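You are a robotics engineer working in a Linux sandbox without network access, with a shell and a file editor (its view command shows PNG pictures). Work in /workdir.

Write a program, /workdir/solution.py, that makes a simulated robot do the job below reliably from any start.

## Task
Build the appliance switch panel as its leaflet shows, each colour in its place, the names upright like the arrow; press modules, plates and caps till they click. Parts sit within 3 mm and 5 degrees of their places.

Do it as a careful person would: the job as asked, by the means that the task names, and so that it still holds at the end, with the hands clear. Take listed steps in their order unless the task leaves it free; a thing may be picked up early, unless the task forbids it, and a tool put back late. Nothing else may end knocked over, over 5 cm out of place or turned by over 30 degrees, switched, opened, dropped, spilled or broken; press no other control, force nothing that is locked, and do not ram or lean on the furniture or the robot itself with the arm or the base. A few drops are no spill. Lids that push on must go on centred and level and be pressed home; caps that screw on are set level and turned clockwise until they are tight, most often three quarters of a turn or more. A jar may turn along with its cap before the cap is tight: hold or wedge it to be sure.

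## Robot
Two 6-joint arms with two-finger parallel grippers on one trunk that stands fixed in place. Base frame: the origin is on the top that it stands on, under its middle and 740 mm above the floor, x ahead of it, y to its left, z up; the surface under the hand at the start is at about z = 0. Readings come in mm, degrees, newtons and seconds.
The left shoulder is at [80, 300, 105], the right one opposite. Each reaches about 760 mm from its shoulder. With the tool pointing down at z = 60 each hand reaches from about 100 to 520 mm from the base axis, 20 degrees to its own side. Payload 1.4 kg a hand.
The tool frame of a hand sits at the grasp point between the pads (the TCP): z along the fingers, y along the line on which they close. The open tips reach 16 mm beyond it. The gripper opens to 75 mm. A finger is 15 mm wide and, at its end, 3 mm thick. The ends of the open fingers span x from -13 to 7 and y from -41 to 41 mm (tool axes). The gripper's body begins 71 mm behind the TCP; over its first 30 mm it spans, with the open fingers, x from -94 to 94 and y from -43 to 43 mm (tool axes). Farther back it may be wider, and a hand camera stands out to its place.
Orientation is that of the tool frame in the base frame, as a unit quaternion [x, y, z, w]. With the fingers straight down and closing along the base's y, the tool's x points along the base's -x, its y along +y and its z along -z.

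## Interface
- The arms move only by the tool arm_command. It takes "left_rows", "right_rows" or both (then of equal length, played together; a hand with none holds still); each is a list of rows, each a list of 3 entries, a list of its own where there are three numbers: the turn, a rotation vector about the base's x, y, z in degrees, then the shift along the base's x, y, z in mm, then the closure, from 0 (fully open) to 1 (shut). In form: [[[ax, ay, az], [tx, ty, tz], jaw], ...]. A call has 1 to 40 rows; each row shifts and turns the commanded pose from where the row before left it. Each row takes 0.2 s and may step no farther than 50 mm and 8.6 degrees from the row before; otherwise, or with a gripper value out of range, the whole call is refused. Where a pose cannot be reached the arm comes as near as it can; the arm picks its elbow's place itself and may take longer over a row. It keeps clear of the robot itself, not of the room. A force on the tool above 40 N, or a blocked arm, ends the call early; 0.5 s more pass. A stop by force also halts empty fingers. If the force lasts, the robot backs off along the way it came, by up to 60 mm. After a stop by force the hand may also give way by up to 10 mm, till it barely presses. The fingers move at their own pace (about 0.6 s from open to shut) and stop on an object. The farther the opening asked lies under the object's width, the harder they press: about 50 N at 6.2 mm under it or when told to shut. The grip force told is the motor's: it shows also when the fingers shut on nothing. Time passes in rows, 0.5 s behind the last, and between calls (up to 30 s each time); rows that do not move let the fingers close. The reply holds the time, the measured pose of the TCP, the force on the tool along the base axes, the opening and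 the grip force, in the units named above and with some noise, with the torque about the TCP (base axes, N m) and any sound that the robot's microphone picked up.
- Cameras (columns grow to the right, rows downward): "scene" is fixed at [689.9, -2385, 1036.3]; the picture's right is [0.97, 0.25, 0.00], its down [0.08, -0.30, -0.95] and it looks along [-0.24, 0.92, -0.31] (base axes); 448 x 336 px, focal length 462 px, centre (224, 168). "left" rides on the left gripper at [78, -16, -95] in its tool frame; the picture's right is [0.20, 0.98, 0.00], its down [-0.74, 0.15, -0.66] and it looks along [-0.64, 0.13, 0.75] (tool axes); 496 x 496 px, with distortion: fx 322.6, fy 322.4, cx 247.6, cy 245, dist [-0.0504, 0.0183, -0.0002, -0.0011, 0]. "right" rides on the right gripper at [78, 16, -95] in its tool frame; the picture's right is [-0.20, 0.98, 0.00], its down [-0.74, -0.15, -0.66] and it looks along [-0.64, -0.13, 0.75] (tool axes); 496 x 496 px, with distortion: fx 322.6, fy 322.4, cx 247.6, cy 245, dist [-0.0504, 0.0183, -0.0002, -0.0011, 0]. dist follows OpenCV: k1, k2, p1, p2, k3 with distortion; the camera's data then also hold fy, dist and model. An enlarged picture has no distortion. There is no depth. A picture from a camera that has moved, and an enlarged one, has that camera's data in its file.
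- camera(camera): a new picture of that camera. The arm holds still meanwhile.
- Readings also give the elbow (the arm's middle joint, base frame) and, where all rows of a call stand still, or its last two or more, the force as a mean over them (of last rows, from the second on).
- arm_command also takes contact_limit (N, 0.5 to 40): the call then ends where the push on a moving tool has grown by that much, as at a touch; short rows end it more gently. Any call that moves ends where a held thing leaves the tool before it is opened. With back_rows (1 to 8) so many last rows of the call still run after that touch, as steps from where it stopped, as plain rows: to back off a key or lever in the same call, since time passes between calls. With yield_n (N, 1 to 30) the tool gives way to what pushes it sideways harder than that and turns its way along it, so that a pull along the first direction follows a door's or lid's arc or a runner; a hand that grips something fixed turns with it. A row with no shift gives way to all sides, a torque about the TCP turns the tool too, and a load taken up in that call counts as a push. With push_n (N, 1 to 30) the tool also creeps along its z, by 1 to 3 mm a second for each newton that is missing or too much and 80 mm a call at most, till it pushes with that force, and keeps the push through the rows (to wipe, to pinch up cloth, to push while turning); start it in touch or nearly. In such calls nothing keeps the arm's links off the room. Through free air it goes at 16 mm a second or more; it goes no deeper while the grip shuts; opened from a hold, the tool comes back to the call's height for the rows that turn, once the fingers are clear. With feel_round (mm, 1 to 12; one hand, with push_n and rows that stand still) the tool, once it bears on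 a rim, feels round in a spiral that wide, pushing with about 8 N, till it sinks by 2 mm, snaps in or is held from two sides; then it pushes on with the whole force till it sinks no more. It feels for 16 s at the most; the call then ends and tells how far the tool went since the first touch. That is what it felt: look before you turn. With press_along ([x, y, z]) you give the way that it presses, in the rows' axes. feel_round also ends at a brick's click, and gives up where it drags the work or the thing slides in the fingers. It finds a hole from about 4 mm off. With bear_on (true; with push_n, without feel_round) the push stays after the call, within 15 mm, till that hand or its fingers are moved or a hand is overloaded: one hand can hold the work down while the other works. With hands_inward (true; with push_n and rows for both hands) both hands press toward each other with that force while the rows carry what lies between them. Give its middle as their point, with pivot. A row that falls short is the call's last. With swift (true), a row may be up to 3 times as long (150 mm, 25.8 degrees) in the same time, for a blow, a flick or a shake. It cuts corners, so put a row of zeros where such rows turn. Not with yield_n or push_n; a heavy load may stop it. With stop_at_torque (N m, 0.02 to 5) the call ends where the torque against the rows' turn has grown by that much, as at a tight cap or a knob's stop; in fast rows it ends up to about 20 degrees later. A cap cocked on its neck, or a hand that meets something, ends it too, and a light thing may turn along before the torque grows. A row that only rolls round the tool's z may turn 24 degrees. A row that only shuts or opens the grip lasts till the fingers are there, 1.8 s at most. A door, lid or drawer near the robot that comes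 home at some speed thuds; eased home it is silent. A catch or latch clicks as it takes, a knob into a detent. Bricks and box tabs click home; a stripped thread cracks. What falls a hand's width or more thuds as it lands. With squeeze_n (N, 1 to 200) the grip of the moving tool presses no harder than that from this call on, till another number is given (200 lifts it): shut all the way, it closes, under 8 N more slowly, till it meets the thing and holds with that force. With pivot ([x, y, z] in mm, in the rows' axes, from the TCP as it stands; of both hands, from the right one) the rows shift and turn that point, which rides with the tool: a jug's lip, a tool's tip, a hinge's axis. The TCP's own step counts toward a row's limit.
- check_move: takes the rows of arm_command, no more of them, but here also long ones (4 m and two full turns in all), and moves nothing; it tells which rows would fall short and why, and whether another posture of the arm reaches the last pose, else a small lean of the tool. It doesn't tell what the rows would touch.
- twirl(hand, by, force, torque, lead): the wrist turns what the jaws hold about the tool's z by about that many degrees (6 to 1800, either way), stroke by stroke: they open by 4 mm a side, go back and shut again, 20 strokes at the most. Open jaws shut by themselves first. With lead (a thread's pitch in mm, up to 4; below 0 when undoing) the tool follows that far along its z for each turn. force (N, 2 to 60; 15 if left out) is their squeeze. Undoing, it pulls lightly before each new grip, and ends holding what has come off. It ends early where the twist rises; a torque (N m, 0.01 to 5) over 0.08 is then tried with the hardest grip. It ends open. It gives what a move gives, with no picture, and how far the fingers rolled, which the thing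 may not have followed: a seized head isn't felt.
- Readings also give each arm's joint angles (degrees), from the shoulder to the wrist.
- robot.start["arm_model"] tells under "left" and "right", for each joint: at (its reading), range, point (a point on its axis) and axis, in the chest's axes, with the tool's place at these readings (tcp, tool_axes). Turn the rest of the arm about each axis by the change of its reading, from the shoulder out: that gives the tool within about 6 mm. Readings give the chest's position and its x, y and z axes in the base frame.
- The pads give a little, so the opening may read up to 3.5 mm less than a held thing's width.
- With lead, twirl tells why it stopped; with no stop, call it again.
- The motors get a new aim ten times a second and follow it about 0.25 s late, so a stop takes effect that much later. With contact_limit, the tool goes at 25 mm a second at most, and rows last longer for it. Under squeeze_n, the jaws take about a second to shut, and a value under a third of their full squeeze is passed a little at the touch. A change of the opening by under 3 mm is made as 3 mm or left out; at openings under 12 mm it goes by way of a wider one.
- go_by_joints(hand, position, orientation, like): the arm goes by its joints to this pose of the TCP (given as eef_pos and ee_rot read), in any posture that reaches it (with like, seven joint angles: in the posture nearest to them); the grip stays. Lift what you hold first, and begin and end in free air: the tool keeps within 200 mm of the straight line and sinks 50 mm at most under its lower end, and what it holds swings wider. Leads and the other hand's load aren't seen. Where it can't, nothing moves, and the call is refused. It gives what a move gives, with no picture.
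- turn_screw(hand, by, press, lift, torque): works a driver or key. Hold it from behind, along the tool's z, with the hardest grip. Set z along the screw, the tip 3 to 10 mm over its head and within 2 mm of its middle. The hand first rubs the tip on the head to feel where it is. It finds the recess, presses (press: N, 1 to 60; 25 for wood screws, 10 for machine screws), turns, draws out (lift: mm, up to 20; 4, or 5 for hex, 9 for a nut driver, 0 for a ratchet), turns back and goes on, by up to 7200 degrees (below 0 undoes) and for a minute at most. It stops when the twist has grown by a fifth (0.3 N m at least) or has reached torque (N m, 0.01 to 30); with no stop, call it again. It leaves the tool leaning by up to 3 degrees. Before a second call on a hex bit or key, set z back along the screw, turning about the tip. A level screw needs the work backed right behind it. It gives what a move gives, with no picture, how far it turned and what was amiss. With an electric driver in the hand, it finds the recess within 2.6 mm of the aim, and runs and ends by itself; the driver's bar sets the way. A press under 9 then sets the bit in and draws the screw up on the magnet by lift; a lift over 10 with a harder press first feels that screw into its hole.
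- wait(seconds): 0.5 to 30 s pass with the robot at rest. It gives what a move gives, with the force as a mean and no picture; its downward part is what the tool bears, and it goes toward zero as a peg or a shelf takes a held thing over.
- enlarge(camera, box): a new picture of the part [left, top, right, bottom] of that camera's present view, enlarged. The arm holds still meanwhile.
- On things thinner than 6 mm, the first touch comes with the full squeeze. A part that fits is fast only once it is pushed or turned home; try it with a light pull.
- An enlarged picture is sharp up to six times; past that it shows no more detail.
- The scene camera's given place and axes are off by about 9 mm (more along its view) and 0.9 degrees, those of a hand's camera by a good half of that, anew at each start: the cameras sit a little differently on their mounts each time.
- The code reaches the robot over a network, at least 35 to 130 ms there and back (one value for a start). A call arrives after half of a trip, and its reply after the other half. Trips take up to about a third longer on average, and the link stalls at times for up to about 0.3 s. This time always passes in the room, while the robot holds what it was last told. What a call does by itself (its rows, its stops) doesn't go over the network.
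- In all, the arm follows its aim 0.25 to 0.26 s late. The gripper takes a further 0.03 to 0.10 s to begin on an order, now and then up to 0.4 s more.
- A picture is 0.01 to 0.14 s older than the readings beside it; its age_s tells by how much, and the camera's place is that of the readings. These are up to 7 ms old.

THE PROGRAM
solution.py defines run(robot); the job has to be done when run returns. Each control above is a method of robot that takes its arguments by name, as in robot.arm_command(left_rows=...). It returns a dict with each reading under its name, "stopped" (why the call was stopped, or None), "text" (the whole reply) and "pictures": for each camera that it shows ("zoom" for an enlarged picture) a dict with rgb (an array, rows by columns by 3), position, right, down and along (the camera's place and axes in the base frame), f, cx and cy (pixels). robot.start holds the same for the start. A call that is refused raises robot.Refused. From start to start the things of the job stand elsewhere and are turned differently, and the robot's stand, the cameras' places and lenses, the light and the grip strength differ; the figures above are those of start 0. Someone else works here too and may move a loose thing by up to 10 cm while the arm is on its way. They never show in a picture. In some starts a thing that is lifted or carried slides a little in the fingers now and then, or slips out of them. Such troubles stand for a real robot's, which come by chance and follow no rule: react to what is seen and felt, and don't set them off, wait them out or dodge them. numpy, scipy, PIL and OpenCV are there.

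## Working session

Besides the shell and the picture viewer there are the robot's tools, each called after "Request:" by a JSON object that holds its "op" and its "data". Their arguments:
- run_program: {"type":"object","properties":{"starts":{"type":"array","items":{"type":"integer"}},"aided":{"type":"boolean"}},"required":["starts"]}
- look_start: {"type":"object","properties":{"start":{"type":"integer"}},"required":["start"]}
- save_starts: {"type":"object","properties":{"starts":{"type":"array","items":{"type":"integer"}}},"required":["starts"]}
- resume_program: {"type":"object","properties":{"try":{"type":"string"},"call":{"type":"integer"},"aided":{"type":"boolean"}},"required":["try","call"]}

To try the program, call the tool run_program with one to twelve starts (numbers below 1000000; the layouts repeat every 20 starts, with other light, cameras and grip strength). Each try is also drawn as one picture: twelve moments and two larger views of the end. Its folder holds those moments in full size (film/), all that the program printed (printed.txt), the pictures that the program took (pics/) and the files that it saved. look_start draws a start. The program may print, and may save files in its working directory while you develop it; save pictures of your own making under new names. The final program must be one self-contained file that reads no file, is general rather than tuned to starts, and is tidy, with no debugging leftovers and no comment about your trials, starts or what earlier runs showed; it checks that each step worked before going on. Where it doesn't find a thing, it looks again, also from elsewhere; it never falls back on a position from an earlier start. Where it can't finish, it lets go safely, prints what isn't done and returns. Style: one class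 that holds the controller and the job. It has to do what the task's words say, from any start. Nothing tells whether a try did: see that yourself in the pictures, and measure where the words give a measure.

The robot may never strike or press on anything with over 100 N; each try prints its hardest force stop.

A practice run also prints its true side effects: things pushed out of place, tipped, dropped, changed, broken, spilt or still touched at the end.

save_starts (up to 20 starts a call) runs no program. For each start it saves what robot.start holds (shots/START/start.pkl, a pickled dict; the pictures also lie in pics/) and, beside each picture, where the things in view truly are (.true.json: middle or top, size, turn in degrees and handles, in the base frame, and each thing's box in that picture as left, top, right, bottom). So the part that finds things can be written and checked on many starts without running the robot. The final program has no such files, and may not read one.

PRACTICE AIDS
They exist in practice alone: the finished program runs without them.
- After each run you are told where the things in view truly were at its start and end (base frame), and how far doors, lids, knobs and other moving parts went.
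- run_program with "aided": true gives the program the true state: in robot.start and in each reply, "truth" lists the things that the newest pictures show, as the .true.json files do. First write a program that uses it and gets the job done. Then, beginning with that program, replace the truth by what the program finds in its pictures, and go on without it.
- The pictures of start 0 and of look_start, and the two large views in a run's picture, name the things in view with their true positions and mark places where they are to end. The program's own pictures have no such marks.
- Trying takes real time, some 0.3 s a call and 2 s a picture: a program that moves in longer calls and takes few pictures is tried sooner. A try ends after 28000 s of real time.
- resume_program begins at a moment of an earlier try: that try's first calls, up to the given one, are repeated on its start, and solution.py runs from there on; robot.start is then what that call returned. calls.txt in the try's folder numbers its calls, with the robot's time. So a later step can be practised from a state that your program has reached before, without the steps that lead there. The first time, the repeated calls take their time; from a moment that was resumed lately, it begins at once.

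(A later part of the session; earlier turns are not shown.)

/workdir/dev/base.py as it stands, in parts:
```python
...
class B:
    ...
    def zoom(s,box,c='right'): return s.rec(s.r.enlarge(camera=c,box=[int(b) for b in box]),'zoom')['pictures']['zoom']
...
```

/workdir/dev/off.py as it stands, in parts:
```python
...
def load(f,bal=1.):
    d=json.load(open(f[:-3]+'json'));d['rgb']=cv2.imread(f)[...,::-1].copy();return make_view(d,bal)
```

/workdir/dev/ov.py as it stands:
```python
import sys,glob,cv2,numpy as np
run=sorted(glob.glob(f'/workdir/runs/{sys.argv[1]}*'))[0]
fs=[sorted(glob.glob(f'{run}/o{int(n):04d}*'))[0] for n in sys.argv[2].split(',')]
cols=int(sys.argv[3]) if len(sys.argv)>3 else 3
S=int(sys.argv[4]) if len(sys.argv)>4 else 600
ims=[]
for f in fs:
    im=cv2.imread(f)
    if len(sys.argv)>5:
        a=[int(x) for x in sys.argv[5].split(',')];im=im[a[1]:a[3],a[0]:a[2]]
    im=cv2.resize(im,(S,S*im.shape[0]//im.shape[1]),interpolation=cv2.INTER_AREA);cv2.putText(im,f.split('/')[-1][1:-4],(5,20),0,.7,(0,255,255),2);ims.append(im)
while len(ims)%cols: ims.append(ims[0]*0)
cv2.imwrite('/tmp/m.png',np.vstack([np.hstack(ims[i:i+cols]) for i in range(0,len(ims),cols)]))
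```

Request:
{"op": "run_program", "data": {"starts": [300,301,302,303]}}

```text
start 300: the program ran to its end; ended at 1022 s after 709 calls; force stops 0; side effects: none; picture: runs/027_start300/film.png
truly, at the start (base frame, mm): grid frame middle [219.0, -14.0, 24.0], turned -45.0 degrees; grid frame middle [158.0, -75.0, 24.0], turned -45.0 degrees; front plate middle [622.0, -417.0, 26.0], turned -45.0 degrees; front plate middle [561.0, -478.0, 26.0], turned -45.0 degrees; red switch module middle [495.0, -537.0, 31.0], turned -45.0 degrees; fuse holder middle [184.0, -226.0, 31.0], turned -45.0 degrees; yellow switch module middle [410.0, -453.0, 31.0], turned -45.0 degrees; green switch module middle [537.0, -580.0, 31.0], turned -45.0 degrees; blue switch module middle [453.0, -495.0, 31.0], turned -45.0 degrees; tiled switch panel middle [357.0, -279.0, 42.0], turned -45.0 degrees; switch panel leaflet middle [536.0, -90.0, 133.0], turned -48.0 degrees; switch kit board middle [357.0, -279.0, 13.0], turned -45.0 degrees
truly, at the end (base frame, mm): grid frame middle [329.0, -308.0, 70.0], turned -45.0 degrees; grid frame middle [385.0, -251.0, 70.0], turned -45.0 degrees; red three amp fuse middle [285.0, -118.0, 28.0], turned -45.0 degrees; black five amp fuse middle [367.0, -77.0, 3.0], turned -40.0 degrees; front plate middle [622.0, -417.0, 26.0], turned -45.0 degrees; front plate middle [561.0, -478.0, 26.0], turned -45.0 degrees; red switch module middle [513.0, -550.0, 31.0], turned -55.0 degrees; fuse holder middle [184.0, -226.0, 31.0], turned -45.0 degrees; fuse cap middle [457.0, -410.0, 20.0], turned -45.0 degrees; yellow switch module middle [410.0, -453.0, 31.0], turned -45.0 degrees; fuse holder middle [358.0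, -337.0, 70.0], turned -46.0 degrees; fuse cap middle [487.0, -380.0, 20.0], turned -45.0 degrees; green switch module middle [537.0, -580.0, 31.0], turned -45.0 degrees; fuse holder middle [99.0, -141.0, 31.0], turned -45.0 degrees; fuse cap middle [359.0, -337.0, 97.0], turned -39.0 degrees; blue switch module middle [415.0, -281.0, 70.0], turned -46.0 degrees
/workdir/runs/027_start300
80 found cap None [ 155.  -25.   19. -115.  -23. -115.] False
187 SLIPPED blue switch 4 [221. -85.  57.]
187 AGAIN blue switch 4 [array([221., -85.,  57.])]
198 review switch [279. -85.] 0.28
199 found switch red [297. -81.  12.  -0.  -0. -10.] False
200 found switch None [224. -85.  22. 118.  -3. 132.] False
201 part blue switch 4 [224. -85.  22. 118.  -3. 132.] [-248.  -86.  -37.    0.   -6.    3.] 42.0 16 None
234 SET DOWN switch [-329.   75.   22.] 180.0 83.6 7.19
242 AGAIN blue switch 4 [array([-329.,   70.,   24.])]
254 found switch None [-327.   69.   22. -120.   -1. -134.] False
255 part blue switch 4 [-327.   69.   22. -120.   -1. -134.] [294.  69. -35.  58.  -0. 170.] 42.0 16 None
278 SET DOWN switch [-308.   75.   13.] -0.0 6.37 38.5
287 AGAIN blue switch 4 [array([-306.,   69.,   13.])]
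299 found switch blue [-306.   68.   12.    0.    0.  179.] False
373 SLIPPED holder 4 [-220.  -86.   57.]
373 AGAIN holder 4 [array([-220.,  -86.,   57.])]
384 found holder None [-219.  -86.   12.   -0.   -0.  179.] False
458 SLIPPED black fuse 4 [-165.   97.   54.]
458 AGAIN black fuse 4 [array([-165.,   97.,   54.])]
495 found fuse black [-153.  224.    3.  115.  -23.  115.] False
496 part black fuse 4 [-153.  224.    3.  115.  -23.  115.] [128. 214. -17.  -8.  37.  22.] 6.2 16 210
500 AGAIN black fuse 4 [array([-153.,  224.,    3.])]
509 look False 0.0
523 found fuse black [ 44. 103.  16.  -0. -90.  -0.] True
607 SLIPPED cap 4 [166. 112.  52.]
607 AGAIN cap 4 [array([166., 112.,  52.])]
618 review cap [153. 100.] 0.19
626 review cap [155. -25.] 0.38
628 found cap None [170. 115.  28.  72. 165.   0.] False
646 found cap None [ 160.  108.   42.  -68. -167.    0.] False
663 look True 0.49
665 look True 0.5
669 look True 0.49
671 look True 0.48
END placed 6 calls 709 pics 312 clock 1022.2 real 1425 cpu 391

start 301: the program ran to its end; ended at 1529 s after 1010 calls; force stops 0; side effects: none; picture: runs/027_start301/film.png
truly, at the start (base frame, mm): grid frame middle [219.0, -14.0, 24.0], turned -45.0 degrees; grid frame middle [158.0, -75.0, 24.0], turned -45.0 degrees; front plate middle [622.0, -417.0, 26.0], turned -45.0 degrees; front plate middle [561.0, -478.0, 26.0], turned -45.0 degrees; red switch module middle [495.0, -537.0, 31.0], turned -45.0 degrees; fuse holder middle [184.0, -226.0, 31.0], turned -45.0 degrees; yellow switch module middle [410.0, -453.0, 31.0], turned -45.0 degrees; fuse holder middle [141.0, -184.0, 31.0], turned -45.0 degrees; green switch module middle [537.0, -580.0, 31.0], turned -45.0 degrees; fuse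 holder middle [99.0, -141.0, 31.0], turned -45.0 degrees; blue switch module middle [453.0, -495.0, 31.0], turned -45.0 degrees; fuse holder middle [57.0, -99.0, 31.0], turned -45.0 degrees; tiled switch panel middle [357.0, -279.0, 42.0], turned -45.0 degrees; switch kit board middle [357.0, -279.0, 13.0], turned -45.0 degrees; switch panel leaflet middle [542.0, -88.0, 133.0], turned -46.0 degrees
truly, at the end (base frame, mm): grid frame middle [385.0, -251.0, 70.0], turned -45.0 degrees; grid frame middle [329.0, -308.0, 70.0], turned -45.0 degrees; black five amp fuse middle [358.0, -338.0, 85.0], turned -49.0 degrees; red three amp fuse middle [285.0, -118.0, 28.0], turned -45.0 degrees; black five amp fuse middle [327.0, -112.0, 25.0], turned -45.0 degrees; front plate middle [622.0, -417.0, 26.0], turned -45.0 degrees; front plate middle [562.0, -478.0, 26.0], turned -45.0 degrees; red switch module middle [503.0, -541.0, 31.0], turned -73.0 degrees; fuse holder middle [184.0, -226.0, 31.0], turned -45.0 degrees; fuse cap middle [457.0, -410.0, 20.0], turned -45.0 degrees; yellow switch module middle [410.0, -453.0, 31.0], turned -45.0 degrees; fuse holder middle [358.0, -338.0, 70.0], turned -45.0 degrees; fuse cap middle [477.0, -529.0, 19.0], turned 128.0 degrees; green switch module middle [537.0, -580.0, 31.0], turned -45.0 degrees; fuse holder middle [99.0, -141.0, 31.0], turned -45.0 degrees; fuse cap middle [434.0, -482.0, 20.0], turned 102.0 degrees
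.  85.  19. -74. -66. -74.] False
635 look True 0.49
637 look True 0.48
653    align False 16 [ 1.53 -0.12 -6.77 -1.6   2.97 -0.37] 0.53
653 AGAIN cap 4 [array([163.,  64.,  12.])]
664 review cap [135.  85.] 0.43
664 review cap [269.   3.] 0.45
664 review cap [156. -26.] 0.42
675 review cap [135.  85.] 0.46
675 review cap [156. -26.] 0.48
688 review cap [135.  85.] 0.43
688 review cap [156. -26.] 0.48
690 found cap None [162.  65.  28.  68. 166.   0.] False
691 part cap 4 [162.  65.  28.  68. 166.   0.] [-157.   71.  -29.   15.  -36.   43.] 15.0 16 None
717 held [-0.45  0.54 -0.46 -4.39 -2.58 -0.77] 0.74 0.81 13.9
724 SET DOWN cap [-318.   75.   24.] -1.03 107.07 38.5
734 AGAIN cap 4 [array([-317.,   71.,   24.])]
746 found cap None [-301.   72.   19.   -2.  -90.   -2.] False
747 part cap 4 [-301.   72.   19.   -2.  -90.   -2.] [ 317.   72.  -30.   46.    1. -172.] 15.0 16 None
774 SET DOWN cap [200. -77.  19.] 90.0 90.0 30.39
784 AGAIN cap 4 [array([198., -79.,  20.])]
795 review cap [269.   3.] 0.49
795 review cap [156. -26.] 0.39
796 found cap None [162. -23.  42. 103. 147.   0.] False
797 part cap 4 [162. -23.  42. 103. 147.   0.] [-157.  -29.  -43.  -17.  -36.  -48.] 15.0 8 None
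801 AGAIN cap 4 [array([162., -23.,  42.])]
812 found cap None [174.  55.  19.  36. -85.  36.] False
813 part cap 4 [174.  55.  19.  36. -85.  36.] [-165.   46.  -31.   -5.  -11.  -46.] 15.0 16 None
843 SET DOWN cap [200. -77.  19.] 90.0 90.0 12.36
854 AGAIN cap 4 [array([198., -77.,  32.])]
864 review cap [156. -26.] 0.38
866 found cap None [197. -80.  19.  67. -71.  67.] False
867 part cap 4 [197. -80.  19.  67. -71.  67.] [-196.  -97.  -29.  -29.  -30.  -83.] 15.0 4 None
897 SET DOWN cap [200. -87.  14.] -90.02 14.17 38.5
907 AGAIN cap 4 [array([197., -88.,  14.])]
920 found cap None [259. -86.  19.  63. -73.  63.] False
921 part cap 4 [135.  85.  19. -74. -66. -74.] [-136.   93.  -31.    0.    0.    7.] 16.0 16 None
925 AGAIN cap 4 [array([135.,  85.,  19.])]
935 review cap [269.   3.] 0.49
935 review cap [156. -26.] 0.45
944 review cap [156. -26.] 0.37
958 review cap [156. -26.] 0.42
974 found cap None [131.  85.  19. -89. -54. -89.] False
975 part cap 4 [131.  85.  19. -89. -54. -89.] [-135.   92.  -31.   -1.    6.   27.] 16.0 16 None
979 AGAIN cap 4 [array([131.,  85.,  19.])]
989 review cap [156. -26.] 0.48
1006 found cap None [ 84. 220.   7.   2. -90.   2.] False
1006 FAILED the cap 4 could not be seated
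END placed 5 calls 1010 pics 441 clock 1529.2 real 2190 cpu 634

start 302: the program ran to its end; ended at 327 s after 271 calls; force stops 0; side effects: none; picture: runs/027_start302/film.png
truly, at the start (base frame, mm): grid frame middle [219.0, -14.0, 24.0], turned -45.0 degrees; grid frame middle [158.0, -75.0, 24.0], turned -45.0 degrees; front plate middle [622.0, -417.0, 26.0], turned -45.0 degrees; front plate middle [561.0, -478.0, 26.0], turned -45.0 degrees; red switch module middle [495.0, -537.0, 31.0], turned -45.0 degrees; fuse holder middle [184.0, -226.0, 31.0], turned -45.0 degrees; yellow switch module middle [410.0, -453.0, 31.0], turned -45.0 degrees; green switch module middle [537.0, -580.0, 31.0], turned -45.0 degrees; blue switch module middle [453.0, -495.0, 31.0], turned -45.0 degrees; switch panel leaflet middle [523.0, -68.0, 133.0], turned -46.0 degrees; tiled switch panel middle [357.0, -279.0, 42.0], turned -45.0 degrees; switch kit board middle [357.0, -279.0, 13.0], turned -45.0 degrees
truly, at the end (base frame, mm): grid frame middle [329.0, -307.0, 70.0], turned -45.0 degrees; red three amp fuse middle [260.0, -144.0, 28.0], turned -45.0 degrees; black five amp fuse middle [234.0, -169.0, 28.0], turned -45.0 degrees; front plate middle [622.0, -417.0, 26.0], turned -45.0 degrees; front plate middle [561.0, -478.0, 26.0], turned -45.0 degrees; red switch module middle [495.0, -537.0, 31.0], turned -45.0 degrees; fuse holder middle [184.0, -226.0, 31.0], turned -45.0 degrees; fuse cap middle [457.0, -410.0, 20.0], turned -45.0 degrees; yellow switch module middle [410.0, -453.0, 31.0], turned -45.0 degrees; fuse holder middle [434.0, -481.0, 31.0], turned 136.0 degrees; green switch module middle [537.0, -580.0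, 31.0], turned -45.0 degrees; fuse holder middle [99.0, -141.0, 31.0], turned -45.0 degrees; tiled switch panel middle [357.0, -279.0, 42.0], turned -45.0 degrees; switch kit board middle [357.0, -279.0, 13.0], turned -45.0 degrees; switch panel leaflet middle [523.0, -68.0, 133.0], turned -46.0 degrees
/workdir/runs/027_start302
79 found cap None [-14. -80.  42.  69. -69.  69.] False
140 held [ 0.71  0.06  0.06 -0.66  0.36 -0.09] 0.57 0.6 51.1
142 held [ 0.   -0.11  0.1  -0.31  0.15 -0.06] 0.5 0.57 51.1
152 held [ 0.01  0.14 -0.11 -0.68 -0.43 -0.02] 0.51 0.5 51.1
156 STALLED frame 2 (0, 0) 4.09
158 held [-0.17 -0.56  0.18 -1.31 -0.38  0.15] 0.52 0.51 51.1
164 held [-0.22 -0.29  0.06  0.46 -0.82  0.71] 0.52 0.52 51.1
167 held [-0.25  0.    0.05  0.42 -0.09  0.04] 0.54 0.52 51.1
253 FAILED a place is out of the arm's reach
260 SET DOWN holder [200. -85.  12.] 0.0 0.0 6.24
<lambda>
    for planner in (lambda thing: self.plan_seating(thing, self.goal(slot)), self.plan_moving):
                                                           ~~~~~~~~~^^^^^^
  File "solution.py", line 1330, in goal
    return (slot.base.thing.pose @ inverse(slot.base.place) if slot.base else self.panel.pose) @ slot.place
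            ^^^^^^^^^^^^^^^^^^^^
AttributeError: 'NoneType' object has no attribute 'pose'

END placed 3 calls 271 pics 116 clock 327.0 real 467 cpu 82

start 303: the program ran to its end; ended at 753 s after 520 calls; force stops 0; side effects: none; picture: runs/027_start303/film.png
truly, at the start (base frame, mm): grid frame middle [219.0, -14.0, 24.0], turned -45.0 degrees; front plate middle [622.0, -417.0, 26.0], turned -45.0 degrees; front plate middle [561.0, -478.0, 26.0], turned -45.0 degrees; red switch module middle [495.0, -537.0, 31.0], turned -45.0 degrees; yellow switch module middle [410.0, -453.0, 31.0], turned -45.0 degrees; green switch module middle [537.0, -580.0, 31.0], turned -45.0 degrees; blue switch module middle [453.0, -495.0, 31.0], turned -45.0 degrees; switch panel leaflet middle [500.0, -54.0, 133.0], turned -45.0 degrees; tiled switch panel middle [357.0, -279.0, 42.0], turned -45.0 degrees; switch kit board middle [357.0, -279.0, 13.0], turned -45.0 degrees
truly, at the end (base frame, mm): grid frame middle [385.0, -251.0, 70.0], turned -45.0 degrees; grid frame middle [329.0, -308.0, 70.0], turned -45.0 degrees; red three amp fuse middle [285.0, -118.0, 28.0], turned -45.0 degrees; black five amp fuse middle [394.0, -161.0, 15.0], turned -106.0 degrees; front plate middle [622.0, -417.0, 26.0], turned -45.0 degrees; front plate middle [561.0, -478.0, 26.0], turned -45.0 degrees; red switch module middle [495.0, -537.0, 31.0], turned -45.0 degrees; fuse holder middle [184.0, -226.0, 31.0], turned -45.0 degrees; fuse cap middle [457.0, -410.0, 20.0], turned -45.0 degrees; yellow switch module middle [410.0, -453.0, 31.0], turned -45.0 degrees; fuse holder middle [111.0, -174.0, 25.0], turned -53.0 degrees; fuse cap middle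 [487.0, -380.0, 20.0], turned -45.0 degrees; green switch module middle [537.0, -580.0, 31.0], turned -45.0 degrees; fuse cap middle [359.0, -337.0, 97.0], turned -42.0 degrees; blue switch module middle [415.0, -281.0, 71.0], turned -44.0 degrees; fuse holder middle [358.0, -338.0, 70.0], turned -45.0 degrees
/workdir/runs/027_start303
104 found cap None [-144.  235.    7.  116.  -20.  116.] False
171 SLIPPED frame 2 [-254.    5.   84.]
171 AGAIN frame 2 [array([-254.,    5.,   84.])]
182 found frame None [-255.    5.   20.    0.   -0. -180.] False
188    align False
188 AGAIN frame 2 [array([-256.,    6.,   20.])]
199 review cap [-144.  235.] 0.49
200 found frame None [-254.    6.   19.   -7.   -0.  178.] True
201 part frame 2 [-254.    6.   19.   -7.   -0.  178.] [255.   6. -36.  -0.  -4.   1.] 52.0 16 180
317 SLIPPED holder 4 [-223.  -86.   69.]
317 AGAIN holder 4 [array([-223.,  -86.,   69.])]
333 found holder None [-230. -104.   22.   -6.  -83.   -7.] False
347 look True 0.5
402 SLIPPED black fuse 4 [-71. 101.  98.]
402 AGAIN black fuse 4 [array([-71., 101.,  98.])]
420 found fuse black [-204.  199.    3.   -9.  -90.   -9.] False
END placed 6 calls 520 pics 224 clock 752.8 real 1079 cpu 297
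```

```bash
cd /workdir/dev; for r in 300 302 303; do grep -E "^[0-9]+ (inspect|seen|found|refit) cap" ../runs/027_start$r/log.txt | head -14 | tr -s ' ' | cut -c1-140; echo; done; ls ../runs/027_start300 | grep -E "found|search" | grep jpg | tr '\n' ' '; python3 ov.py 027_start300 198,254,466,495,618,628 3 620
```

```text
16 seen cap [164. -22. 12. 0. -0. -65.] 0.86 False
16 seen cap [163. 21. 12. 0. -0. -65.] 0.85 False
16 seen cap [163. 64. 12. 0. -0. -65.] 0.82 False
16 seen cap [163. 107. 12. 0. -0. -65.] 0.83 False
17 refit cap [-1.03 -0.42 -0. 0. 0. -0.01] 0.9
17 inspect cap [163. -22. 12. 0. 0. -65.] wood [41. 30. 25.] 0.34
18 refit cap [-0.93 -0.49 -0. 0. 0. -0. ] 0.9
18 inspect cap [163. 21. 12. 0. 0. -65.] wood [40. 33. 27.] 0.38
19 refit cap [-0.91 -0.67 -0. -0. -0. -0.01] 0.91
19 inspect cap [162. 107. 12. -0. -0. -65.] grey [51. 41. 38.] 0.47
19 found cap None [162. 107. 12. -0. -0. -65.] False
21 refit cap [-0.83 -0.57 -0. -0. 0. -0.01] 0.91
21 inspect cap [162. 64. 12. -0. 0. -65.] grey [43. 36. 32.] 0.41
21 found cap None [162. 64. 12. -0. 0. -65.] False

16 seen cap [164. 21. 12. 0. -0. -64.] 0.82 False
16 seen cap [163. -22. 12. 0. -0. -64.] 0.8 False
16 seen cap [163. 107. 12. 0. -0. -64.] 0.73 False
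16 seen cap [163. 64. 12. 0. 0. -64.] 0.72 False
17 refit cap [-0.52 -0.22 -0. 0. 0. -0.01] 0.87
17 inspect cap [163. 21. 12. 0. 0. -64.] wood [37. 32. 26.] 0.39
18 refit cap [-0.49 -0. -0. -0. 0. -0.01] 0.86
18 inspect cap [163. -22. 12. 0. -0. -64.] wood [49. 39. 32.] 0.49
20 refit cap [-0.4 -0.13 -0. -0. 0. -0.01] 0.91
20 inspect cap [163. 107. 12. -0. -0. -64.] wood [42. 37. 31.] 0.46
21 refit cap [-0.35 -0.09 -0. 0. -0. -0. ] 0.89
21 inspect cap [163. 64. 12. 0. 0. -64.] grey [43. 36. 32.] 0.49
21 found cap None [163. 64. 12. 0. 0. -64.] False
31 seen cap [163. 108. 12. 0. -0. -56.] 0.78 False

16 seen cap [163. -22. 12. 0. -0. -65.] 0.85 False
16 seen cap [163. 21. 12. 0. -0. -65.] 0.82 False
16 seen cap [163. 64. 12. 0. -0. -65.] 0.73 False
16 seen cap [163. 107. 12. 0. -0. -65.] 0.72 False
17 refit cap [-0.21 -0.12 -0. -0. -0. -0. ] 0.86
17 inspect cap [163. -22. 12. 0. -0. -65.] wood [46. 37. 30.] 0.43
18 refit cap [-0.02 0.15 -0. 0. -0. -0. ] 0.85
18 inspect cap [163. 21. 12. 0. 0. -65.] wood [45. 40. 34.] 0.46
22 refit cap [ 0.12 0.37 -0. 0. -0. -0. ] 0.84
22 inspect cap [163. 64. 12. 0. -0. -65.] grey [51. 45. 39.] 0.52
22 found cap None [163. 64. 12. 0. -0. -65.] False
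23 refit cap [-0. 0.27 -0. 0. -0. -0. ] 0.9
23 inspect cap [163. 108. 12. 0. -0. -65.] wood [48. 44. 37.] 0.5
30 seen cap [163. 21. 12. 0. -0. -56.] 0.81 False

o0016_search.jpg o0019_found.jpg o0020_found.jpg o0021_found.jpg o0022_found.jpg o0023_found.jpg o0024_found.jpg o0025_found.jpg o0033_search.jpg o0035_found.jpg o0041_found.jpg o0041_search.jpg o0042_found.jpg o0043_found.jpg o0044_found.jpg o0045_found.jpg o0046_found.jpg o0050_search.jpg o0051_found.jpg o0052_found.jpg o0053_found.jpg o0054_found.jpg o0059_search.jpg o0062_found.jpg o0066_search.jpg o0070_search.jpg o0079_search.jpg o0080_found.jpg o0198_search.jpg o0199_found.jpg o0200_found.jpg o0253_search.jpg o0254_found.jpg o0298_search.jpg o0299_found.jpg o0383_search.jpg o0384_found.jpg o0468_search.jpg o0481_search.jpg o0488_search.jpg o0493_search.jpg o0495_found.jpg o0513_search.jpg o0522_search.jpg o0523_found.jpg o0618_search.jpg o0626_search.jpg o0628_found.jpg o0643_search.jpg o0646_found.jpg Traceback (most recent call last):
  File "/workdir/dev/ov.py", line 3, in <module>
    fs=[sorted(glob.glob(f'{run}/o{int(n):04d}*'))[0] for n in sys.argv[2].split(',')]
        ~~~~~~~~~~~~~~~~~~~~~~~~~~~~~~~~~~~~~~~~~~^^^
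IndexError: list index out of range
```

View /tmp/m.png

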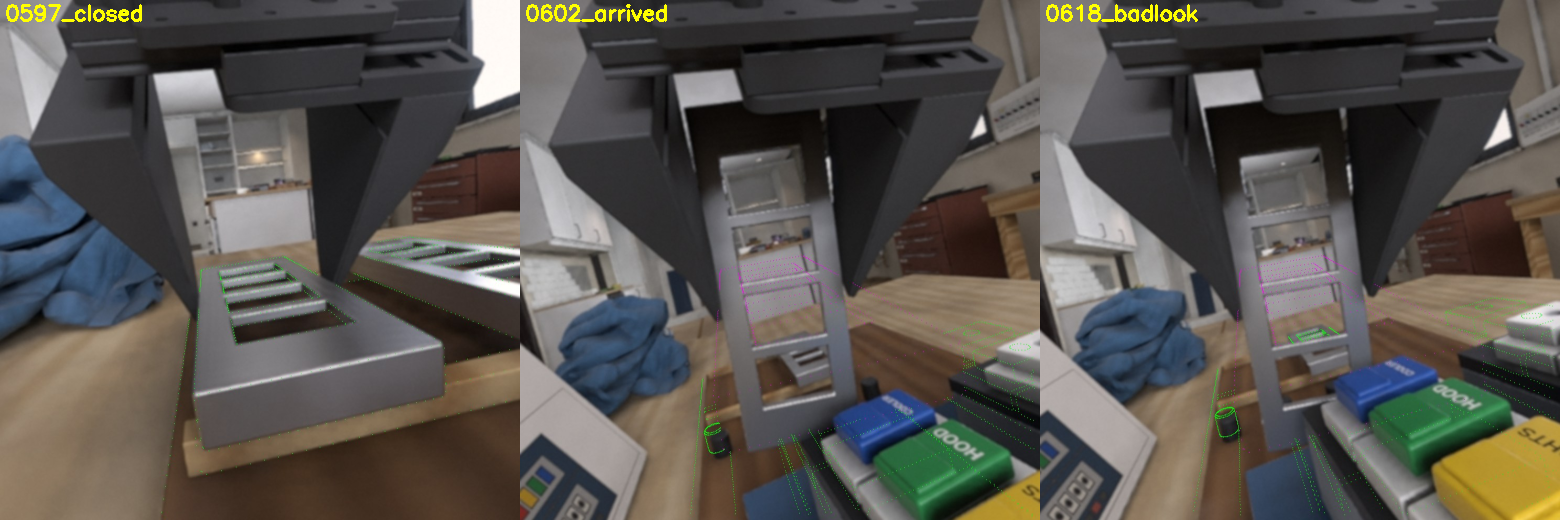

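```bash
cd /workdir/dev; python3 ov.py 027_start300 199,254,468,495,618,628 3 620; grep -E "^[0-9]+ (found|refit (cap|fuse)|inspect)" ../runs/027_start30*/log.txt | tr -s ' ' | grep -B2 -E "found (cap|fuse)" | grep -E "refit|found" | cut -c18-130 | awk '/refit/{s=$NF} /found/{print $0, s}' | awk -F'[][]' '{split($2,a," "); if (a[4]!=0 && a[4]!="-0." && a[4]!="0.") print}' | head -40
```

```text
300/log.txt:80 found cap None [ 155. -25. 19. -115. -23. -115.] False 0.69
300/log.txt:495 found fuse black [-153. 224. 3. 115. -23. 115.] False 0.63
300/log.txt:628 found cap None [170. 115. 28. 72. 165. 0.] False 0.83
300/log.txt:646 found cap None [ 160. 108. 42. -68. -167. 0.] False 0.56
301/log.txt:83 found cap None [ 156. -26. 19. -110. -30. -110.] False 0.72
301/log.txt:447 found fuse black [183. 237. 3. 37. -84. 37.] False 0.58
301/log.txt:473 found fuse black [276. 2. 15. 67. -71. 67.] False 0.69
301/log.txt:575 found cap None [269. 3. 33. 66. -71. 66.] False 0.59
301/log.txt:610 found cap None [135. 85. 19. -74. -66. -74.] False 0.59
301/log.txt:690 found cap None [162. 65. 28. 68. 166. 0.] False 0.81
301/log.txt:746 found cap None [-301. 72. 19. -2. -90. -2.] False 0.82
301/log.txt:796 found cap None [162. -23. 42. 103. 147. 0.] False 0.65
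301/log.txt:812 found cap None [174. 55. 19. 36. -85. 36.] False 0.77
301/log.txt:866 found cap None [197. -80. 19. 67. -71. 67.] False 0.76
301/log.txt:920 found cap None [259. -86. 19. 63. -73. 63.] False 0.7
301/log.txt:974 found cap None [131. 85. 19. -89. -54. -89.] False 0.64
301/log.txt:1006 found cap None [ 84. 220. 7. 2. -90. 2.] False 0.62
302/log.txt:79 found cap None [-14. -80. 42. 69. -69. 69.] False 0.68
303/log.txt:104 found cap None [-144. 235. 7. 116. -20. 116.] False 0.59
303/log.txt:420 found fuse black [-204. 199. 3. -9. -90. -9.] False 0.6
```

View /tmp/m.png

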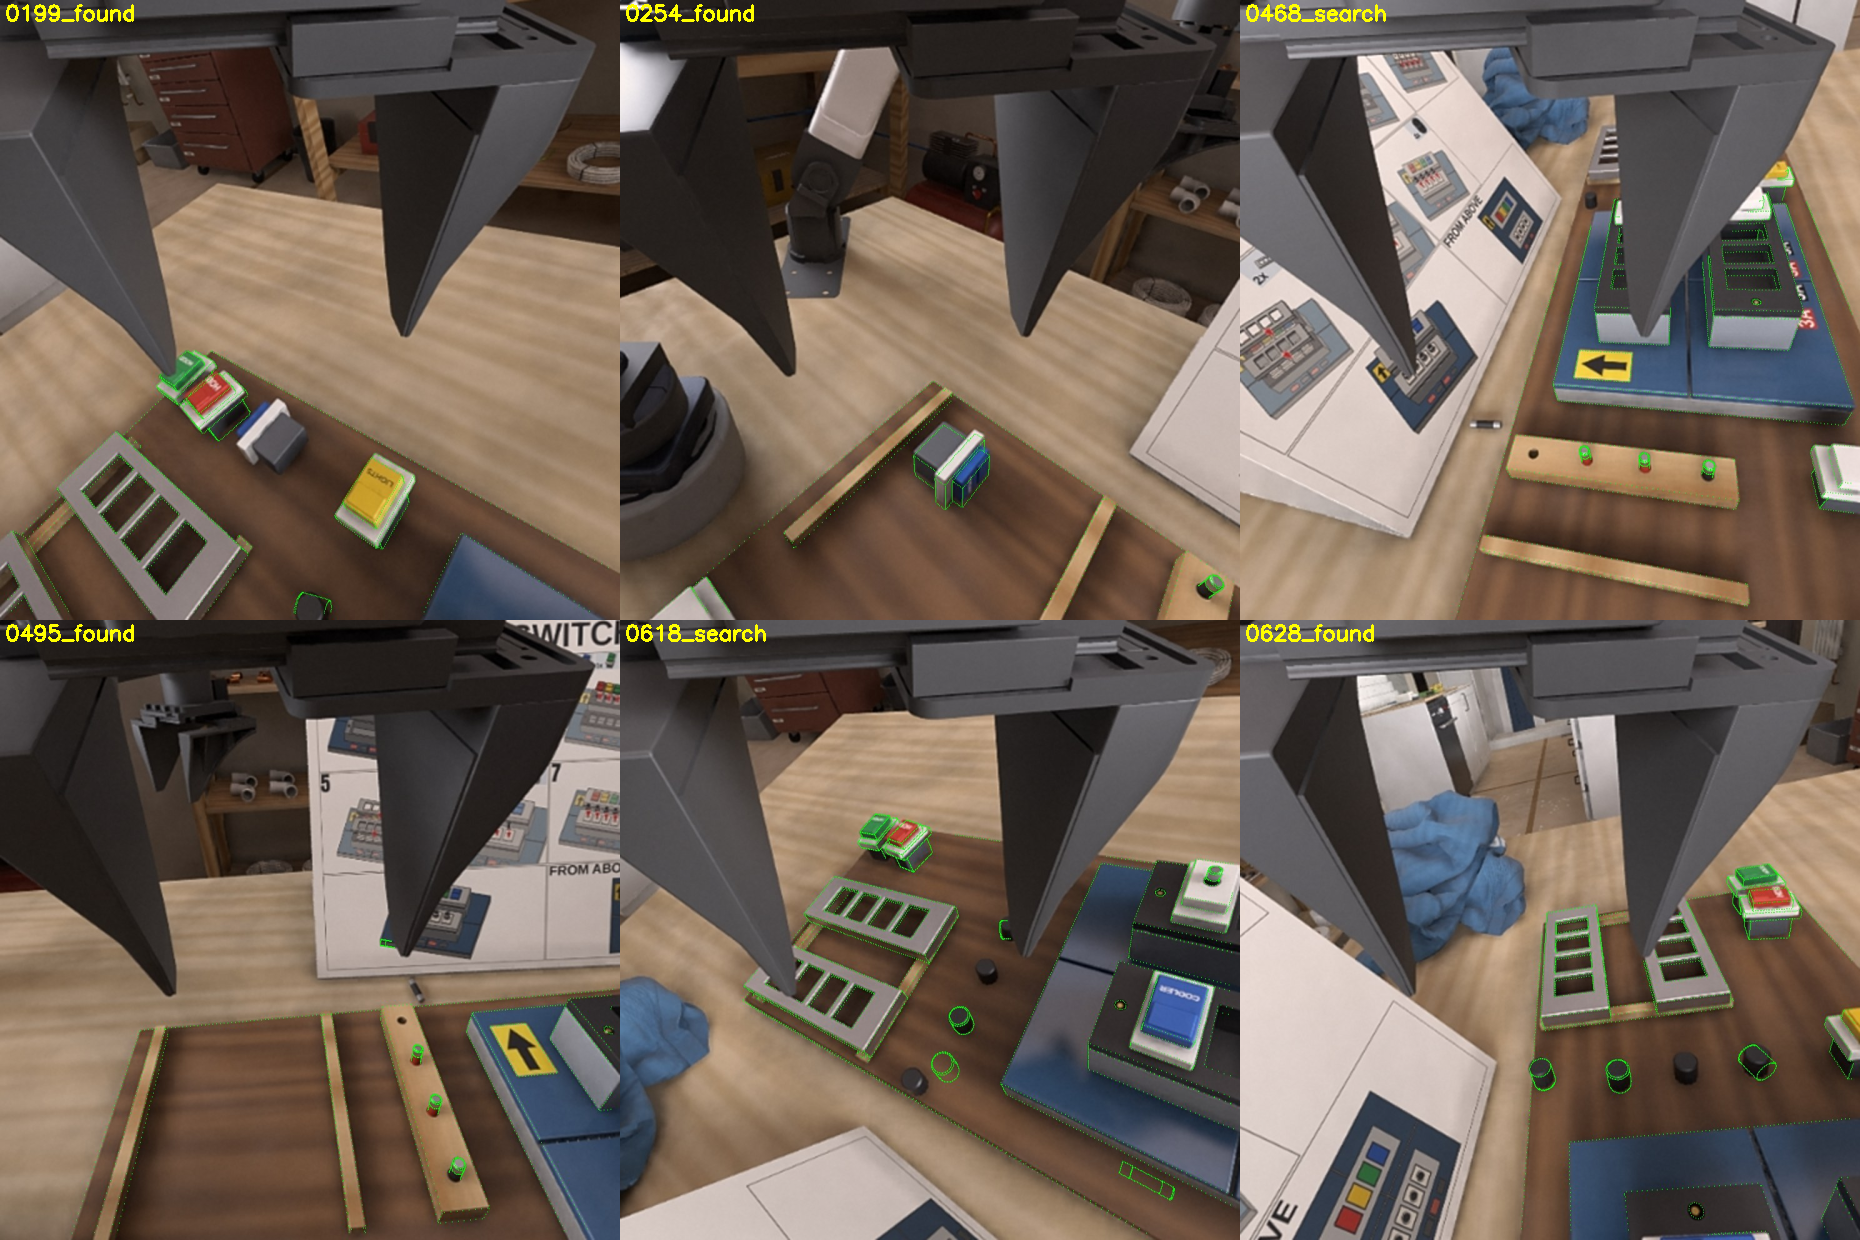

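```bash
cd /workdir; python3 - <<'E'
import json,glob,numpy as np
for s in range(20):
    for f in glob.glob(f'shots/{s}/**/*scene*.true.json',recursive=True)[:1]:
        d=json.load(open(f));d=d if isinstance(d,list) else d.get('things',d)
        for t in d:
            n=t.get('name','')
            if 'leaflet' in n or 'shirt' in n:
                m=np.array(t['middle']);r=m[:2]-(357,-279);print(s,n[-7:],np.round([(r[0]-r[1])*.7071,(r[0]+r[1])*.7071,m[2]]),{k:v for k,v in t.items() if k in('size','turn','turn_deg','turned')},end=' | ')
        print()
print([t for t in d if 'leaflet' in t.get('name','')])
E
cd runs; grep -hE "^[0-9]+ review" 027*/log.txt | awk '{print $3, $NF}' | python3 -c "
import sys,collections
D=collections.defaultdict(list)
for l in sys.stdin: k,v=l.split();D[k].append(float(v))
for k,v in D.items(): print(k,sorted(v)[:60:2])
"
```

```text
switch [0.2, 0.61, 0.62, 0.64, 0.64, 0.65, 0.66, 0.68, 0.69, 0.71, 0.72, 0.72, 0.73, 0.75, 0.76, 0.78]
plate [0.74, 0.79, 0.79, 0.81, 0.82, 0.84, 0.84, 0.85, 0.85, 0.88]
holder [0.63, 0.71, 0.72, 0.74, 0.77]
cap [0.19, 0.37, 0.38, 0.4, 0.42, 0.43, 0.45, 0.46, 0.48, 0.48, 0.49, 0.49, 0.5, 0.51, 0.51, 0.52, 0.53, 0.58, 0.59, 0.61, 0.66, 0.71, 0.71, 0.73, 0.74, 0.76, 0.76, 0.78, 0.79, 0.8]Traceback (most recent call last):
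  File "<stdin>", line 8, in <module>
KeyError: 'middle'
```

```bash
cd /workdir/runs/027_start301; ls pics | sed -n '1,12p' | tr '\n' ' '; python3 - <<'E'
import glob,cv2,numpy as np,re
calls=[l.split() for l in open('calls.txt')]
pic=[int(c[0]) for c in calls if c[-1] in('camera','enlarge')]
fs=sorted(glob.glob('pics/*.png'));print(len(pic),len(fs))
fs=[f for f in fs if not f.split('/')[1].startswith('000')];print(len(fs))
ims=[]
for n in (8,10,12,690,746,812,866,920):
    k=min(range(len(pic)),key=lambda i:abs(pic[i]-n));im=cv2.resize(cv2.imread(fs[k]),(440,440))[::-1,::-1].copy();cv2.putText(im,str(pic[k]),(5,20),0,.7,(0,255,255),2);ims.append(im)
cv2.imwrite('/tmp/m.png',np.vstack([np.hstack(ims[:4]),np.hstack(ims[4:])]))
E
```

```text
000_left.json 000_left.png 000_right.json 000_right.png 000_scene.json 000_scene.png 005_right.json 005_right.png 009_right.json 009_right.png 013_right.json 013_right.png 441 444
441
```

View /tmp/m.png

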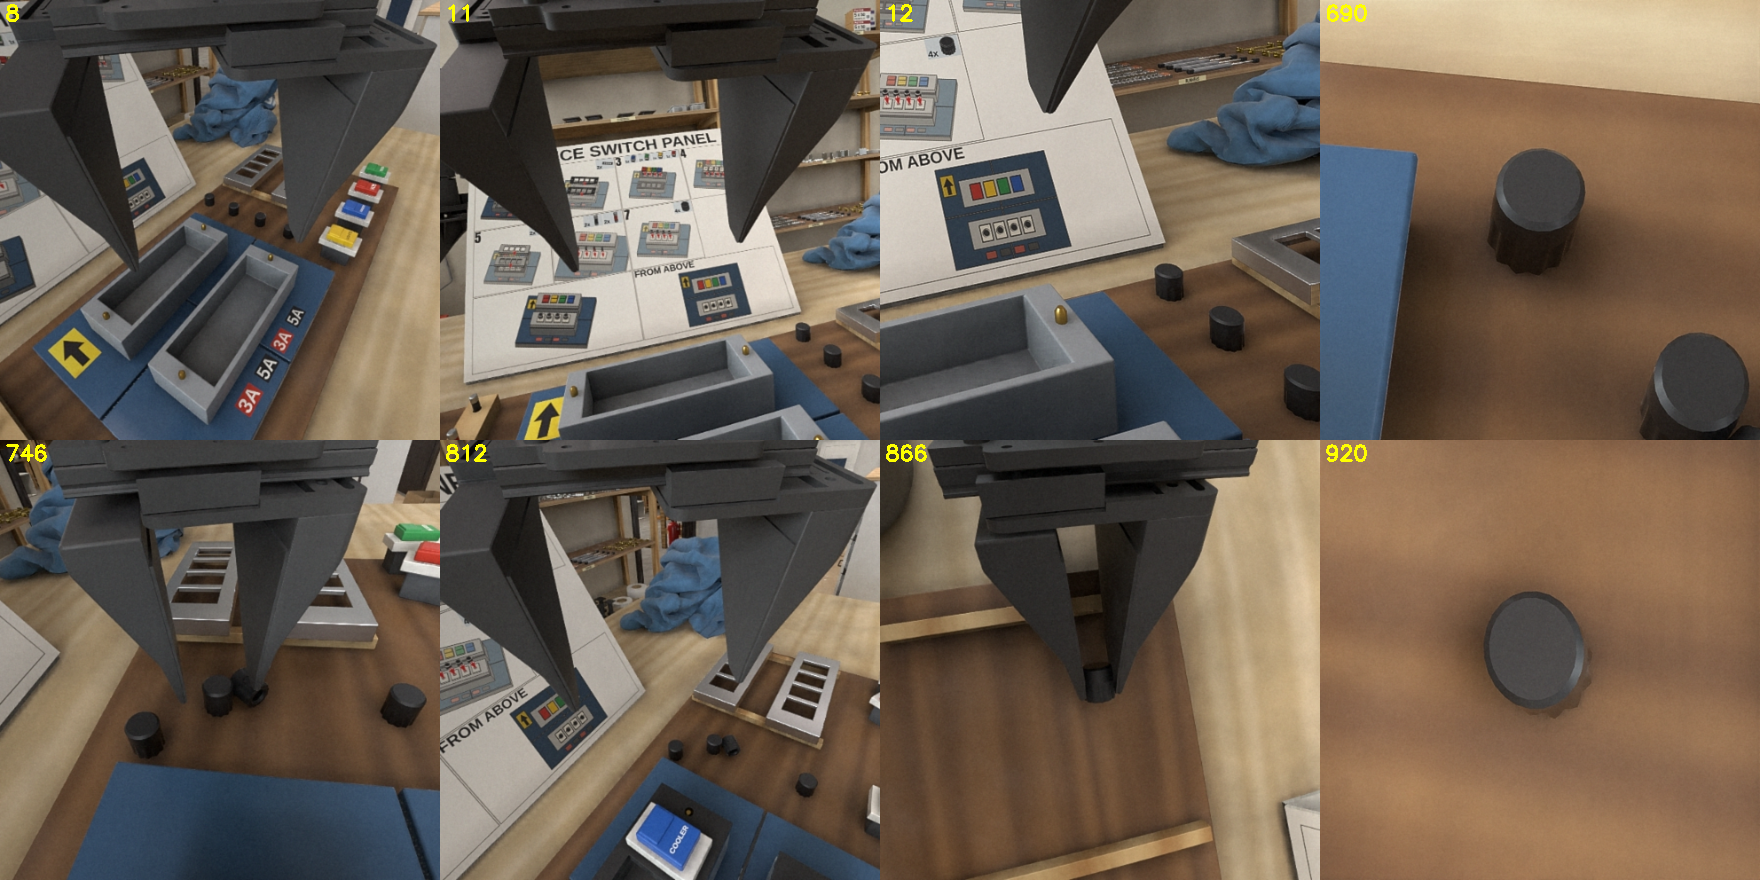

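```bash
cd /workdir; python3 - <<'E'
import json,glob,numpy as np
first=1
for s in range(20):
    seen={}
    for f in glob.glob(f'shots/{s}/**/*.true.json',recursive=True):
        d=json.load(open(f));d=d if isinstance(d,list) else d.get('things',d)
        for t in d:
            n=t.get('name','')
            if 'leaflet' in n and n not in seen:
                seen[n]=1
                if first: print(t);first=0
                m=np.array(t.get('middle_mm') or t.get('top') or list(v for k,v in t.items() if 'middle' in k)[0]);r=m[:2]-(357,-279);print(s,np.round([(r[0]-r[1])*.7071,(r[0]+r[1])*.7071,m[2]]),[v for k,v in t.items() if 'size' in k or 'turn' in k],end=' | ')
E
cd runs/027_start301; ls pics | grep -E "^(69[01]|74[67]|81[23]|86[67]|92[01]|716|717|718)_.*png"; python3 - <<'E'
import glob,cv2,numpy as np
ims=[cv2.resize(cv2.imread(f),(400,400))[::-1,::-1] for n in (691,747,813,867,921) for f in glob.glob(f'pics/{n}_*.png')]
cv2.imwrite('/tmp/m.png',np.hstack(ims))
E
```

```text
{'name': 'switch panel leaflet', 'centre': [536.0, -90.0, 133.0], 'size': [420.0, 193.0, 265.0], 'yaw': -48.0, 'tilt': 0, 'foot_top_z': [0.0, 265.0], 'box': [267, 164, 344, 243]}
690_right.png
716_zoom.png
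717_zoom.png
718_zoom.png
747_right.png
813_right.png
920_zoom.pngTraceback (most recent call last):
  File "<stdin>", line 12, in <module>
IndexError: list index out of range
```

View /tmp/m.png

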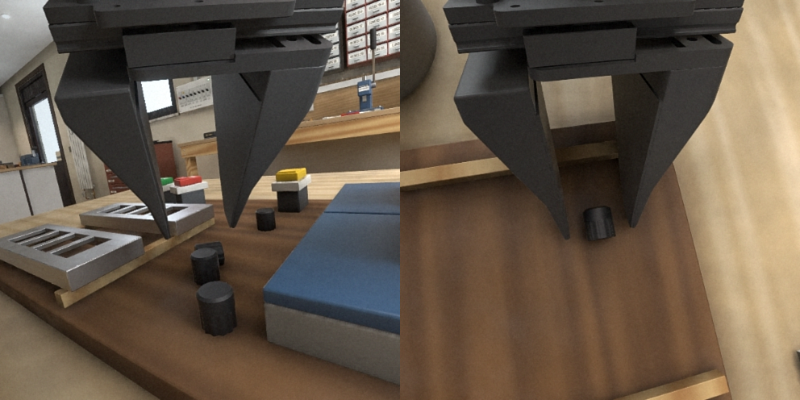

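```bash
cd /workdir; python3 - <<'E'
import json,glob,numpy as np
for s in range(20):
    for f in glob.glob(f'shots/{s}/**/*scene*.true.json',recursive=True)[:1]:
        d=json.load(open(f));d=d if isinstance(d,list) else d.get('things',d)
        for t in d:
            if 'leaflet' in t['name']:
                m=np.array(t['centre']);r=m[:2]-(357,-279);print(s,np.round([(r[0]-r[1])*.7071,(r[0]+r[1])*.7071]),t['yaw']+45,end=' | ')
E
cd runs/027_start301; python3 - <<'E'
import glob,cv2,numpy as np
fs=sorted([f for f in glob.glob('pics/*zoom.png') if int(f[5:].split('_')[0])>760],key=lambda f:int(f[5:].split('_')[0]))[:32]
ims=[]
for f in fs:
    im=cv2.resize(cv2.imread(f),(220,220))[::-1,::-1].copy();im=(255*(im/255.)**.7).astype(np.uint8);cv2.putText(im,f[5:-9],(5,20),0,.6,(0,255,255),2);ims.append(im)
while len(ims)%8: ims.append(ims[0]*0)
cv2.imwrite('/tmp/m.png',np.vstack([np.hstack(ims[i:i+8]) for i in range(0,len(ims),8)]))
E
```

```text
0 [ -7. 260.] -3.0 | 2 [-32. 267.] -1.0 | 3 [-58. 260.] 0.0 | 4 [-100.  245.] 2.0 | 7 [ 13. 274.] 0.0 | 9 [-91. 266.] -3.0 | 13 [ 28. 261.] 4.0 | 18 [-54. 266.] 1.0 | 
```

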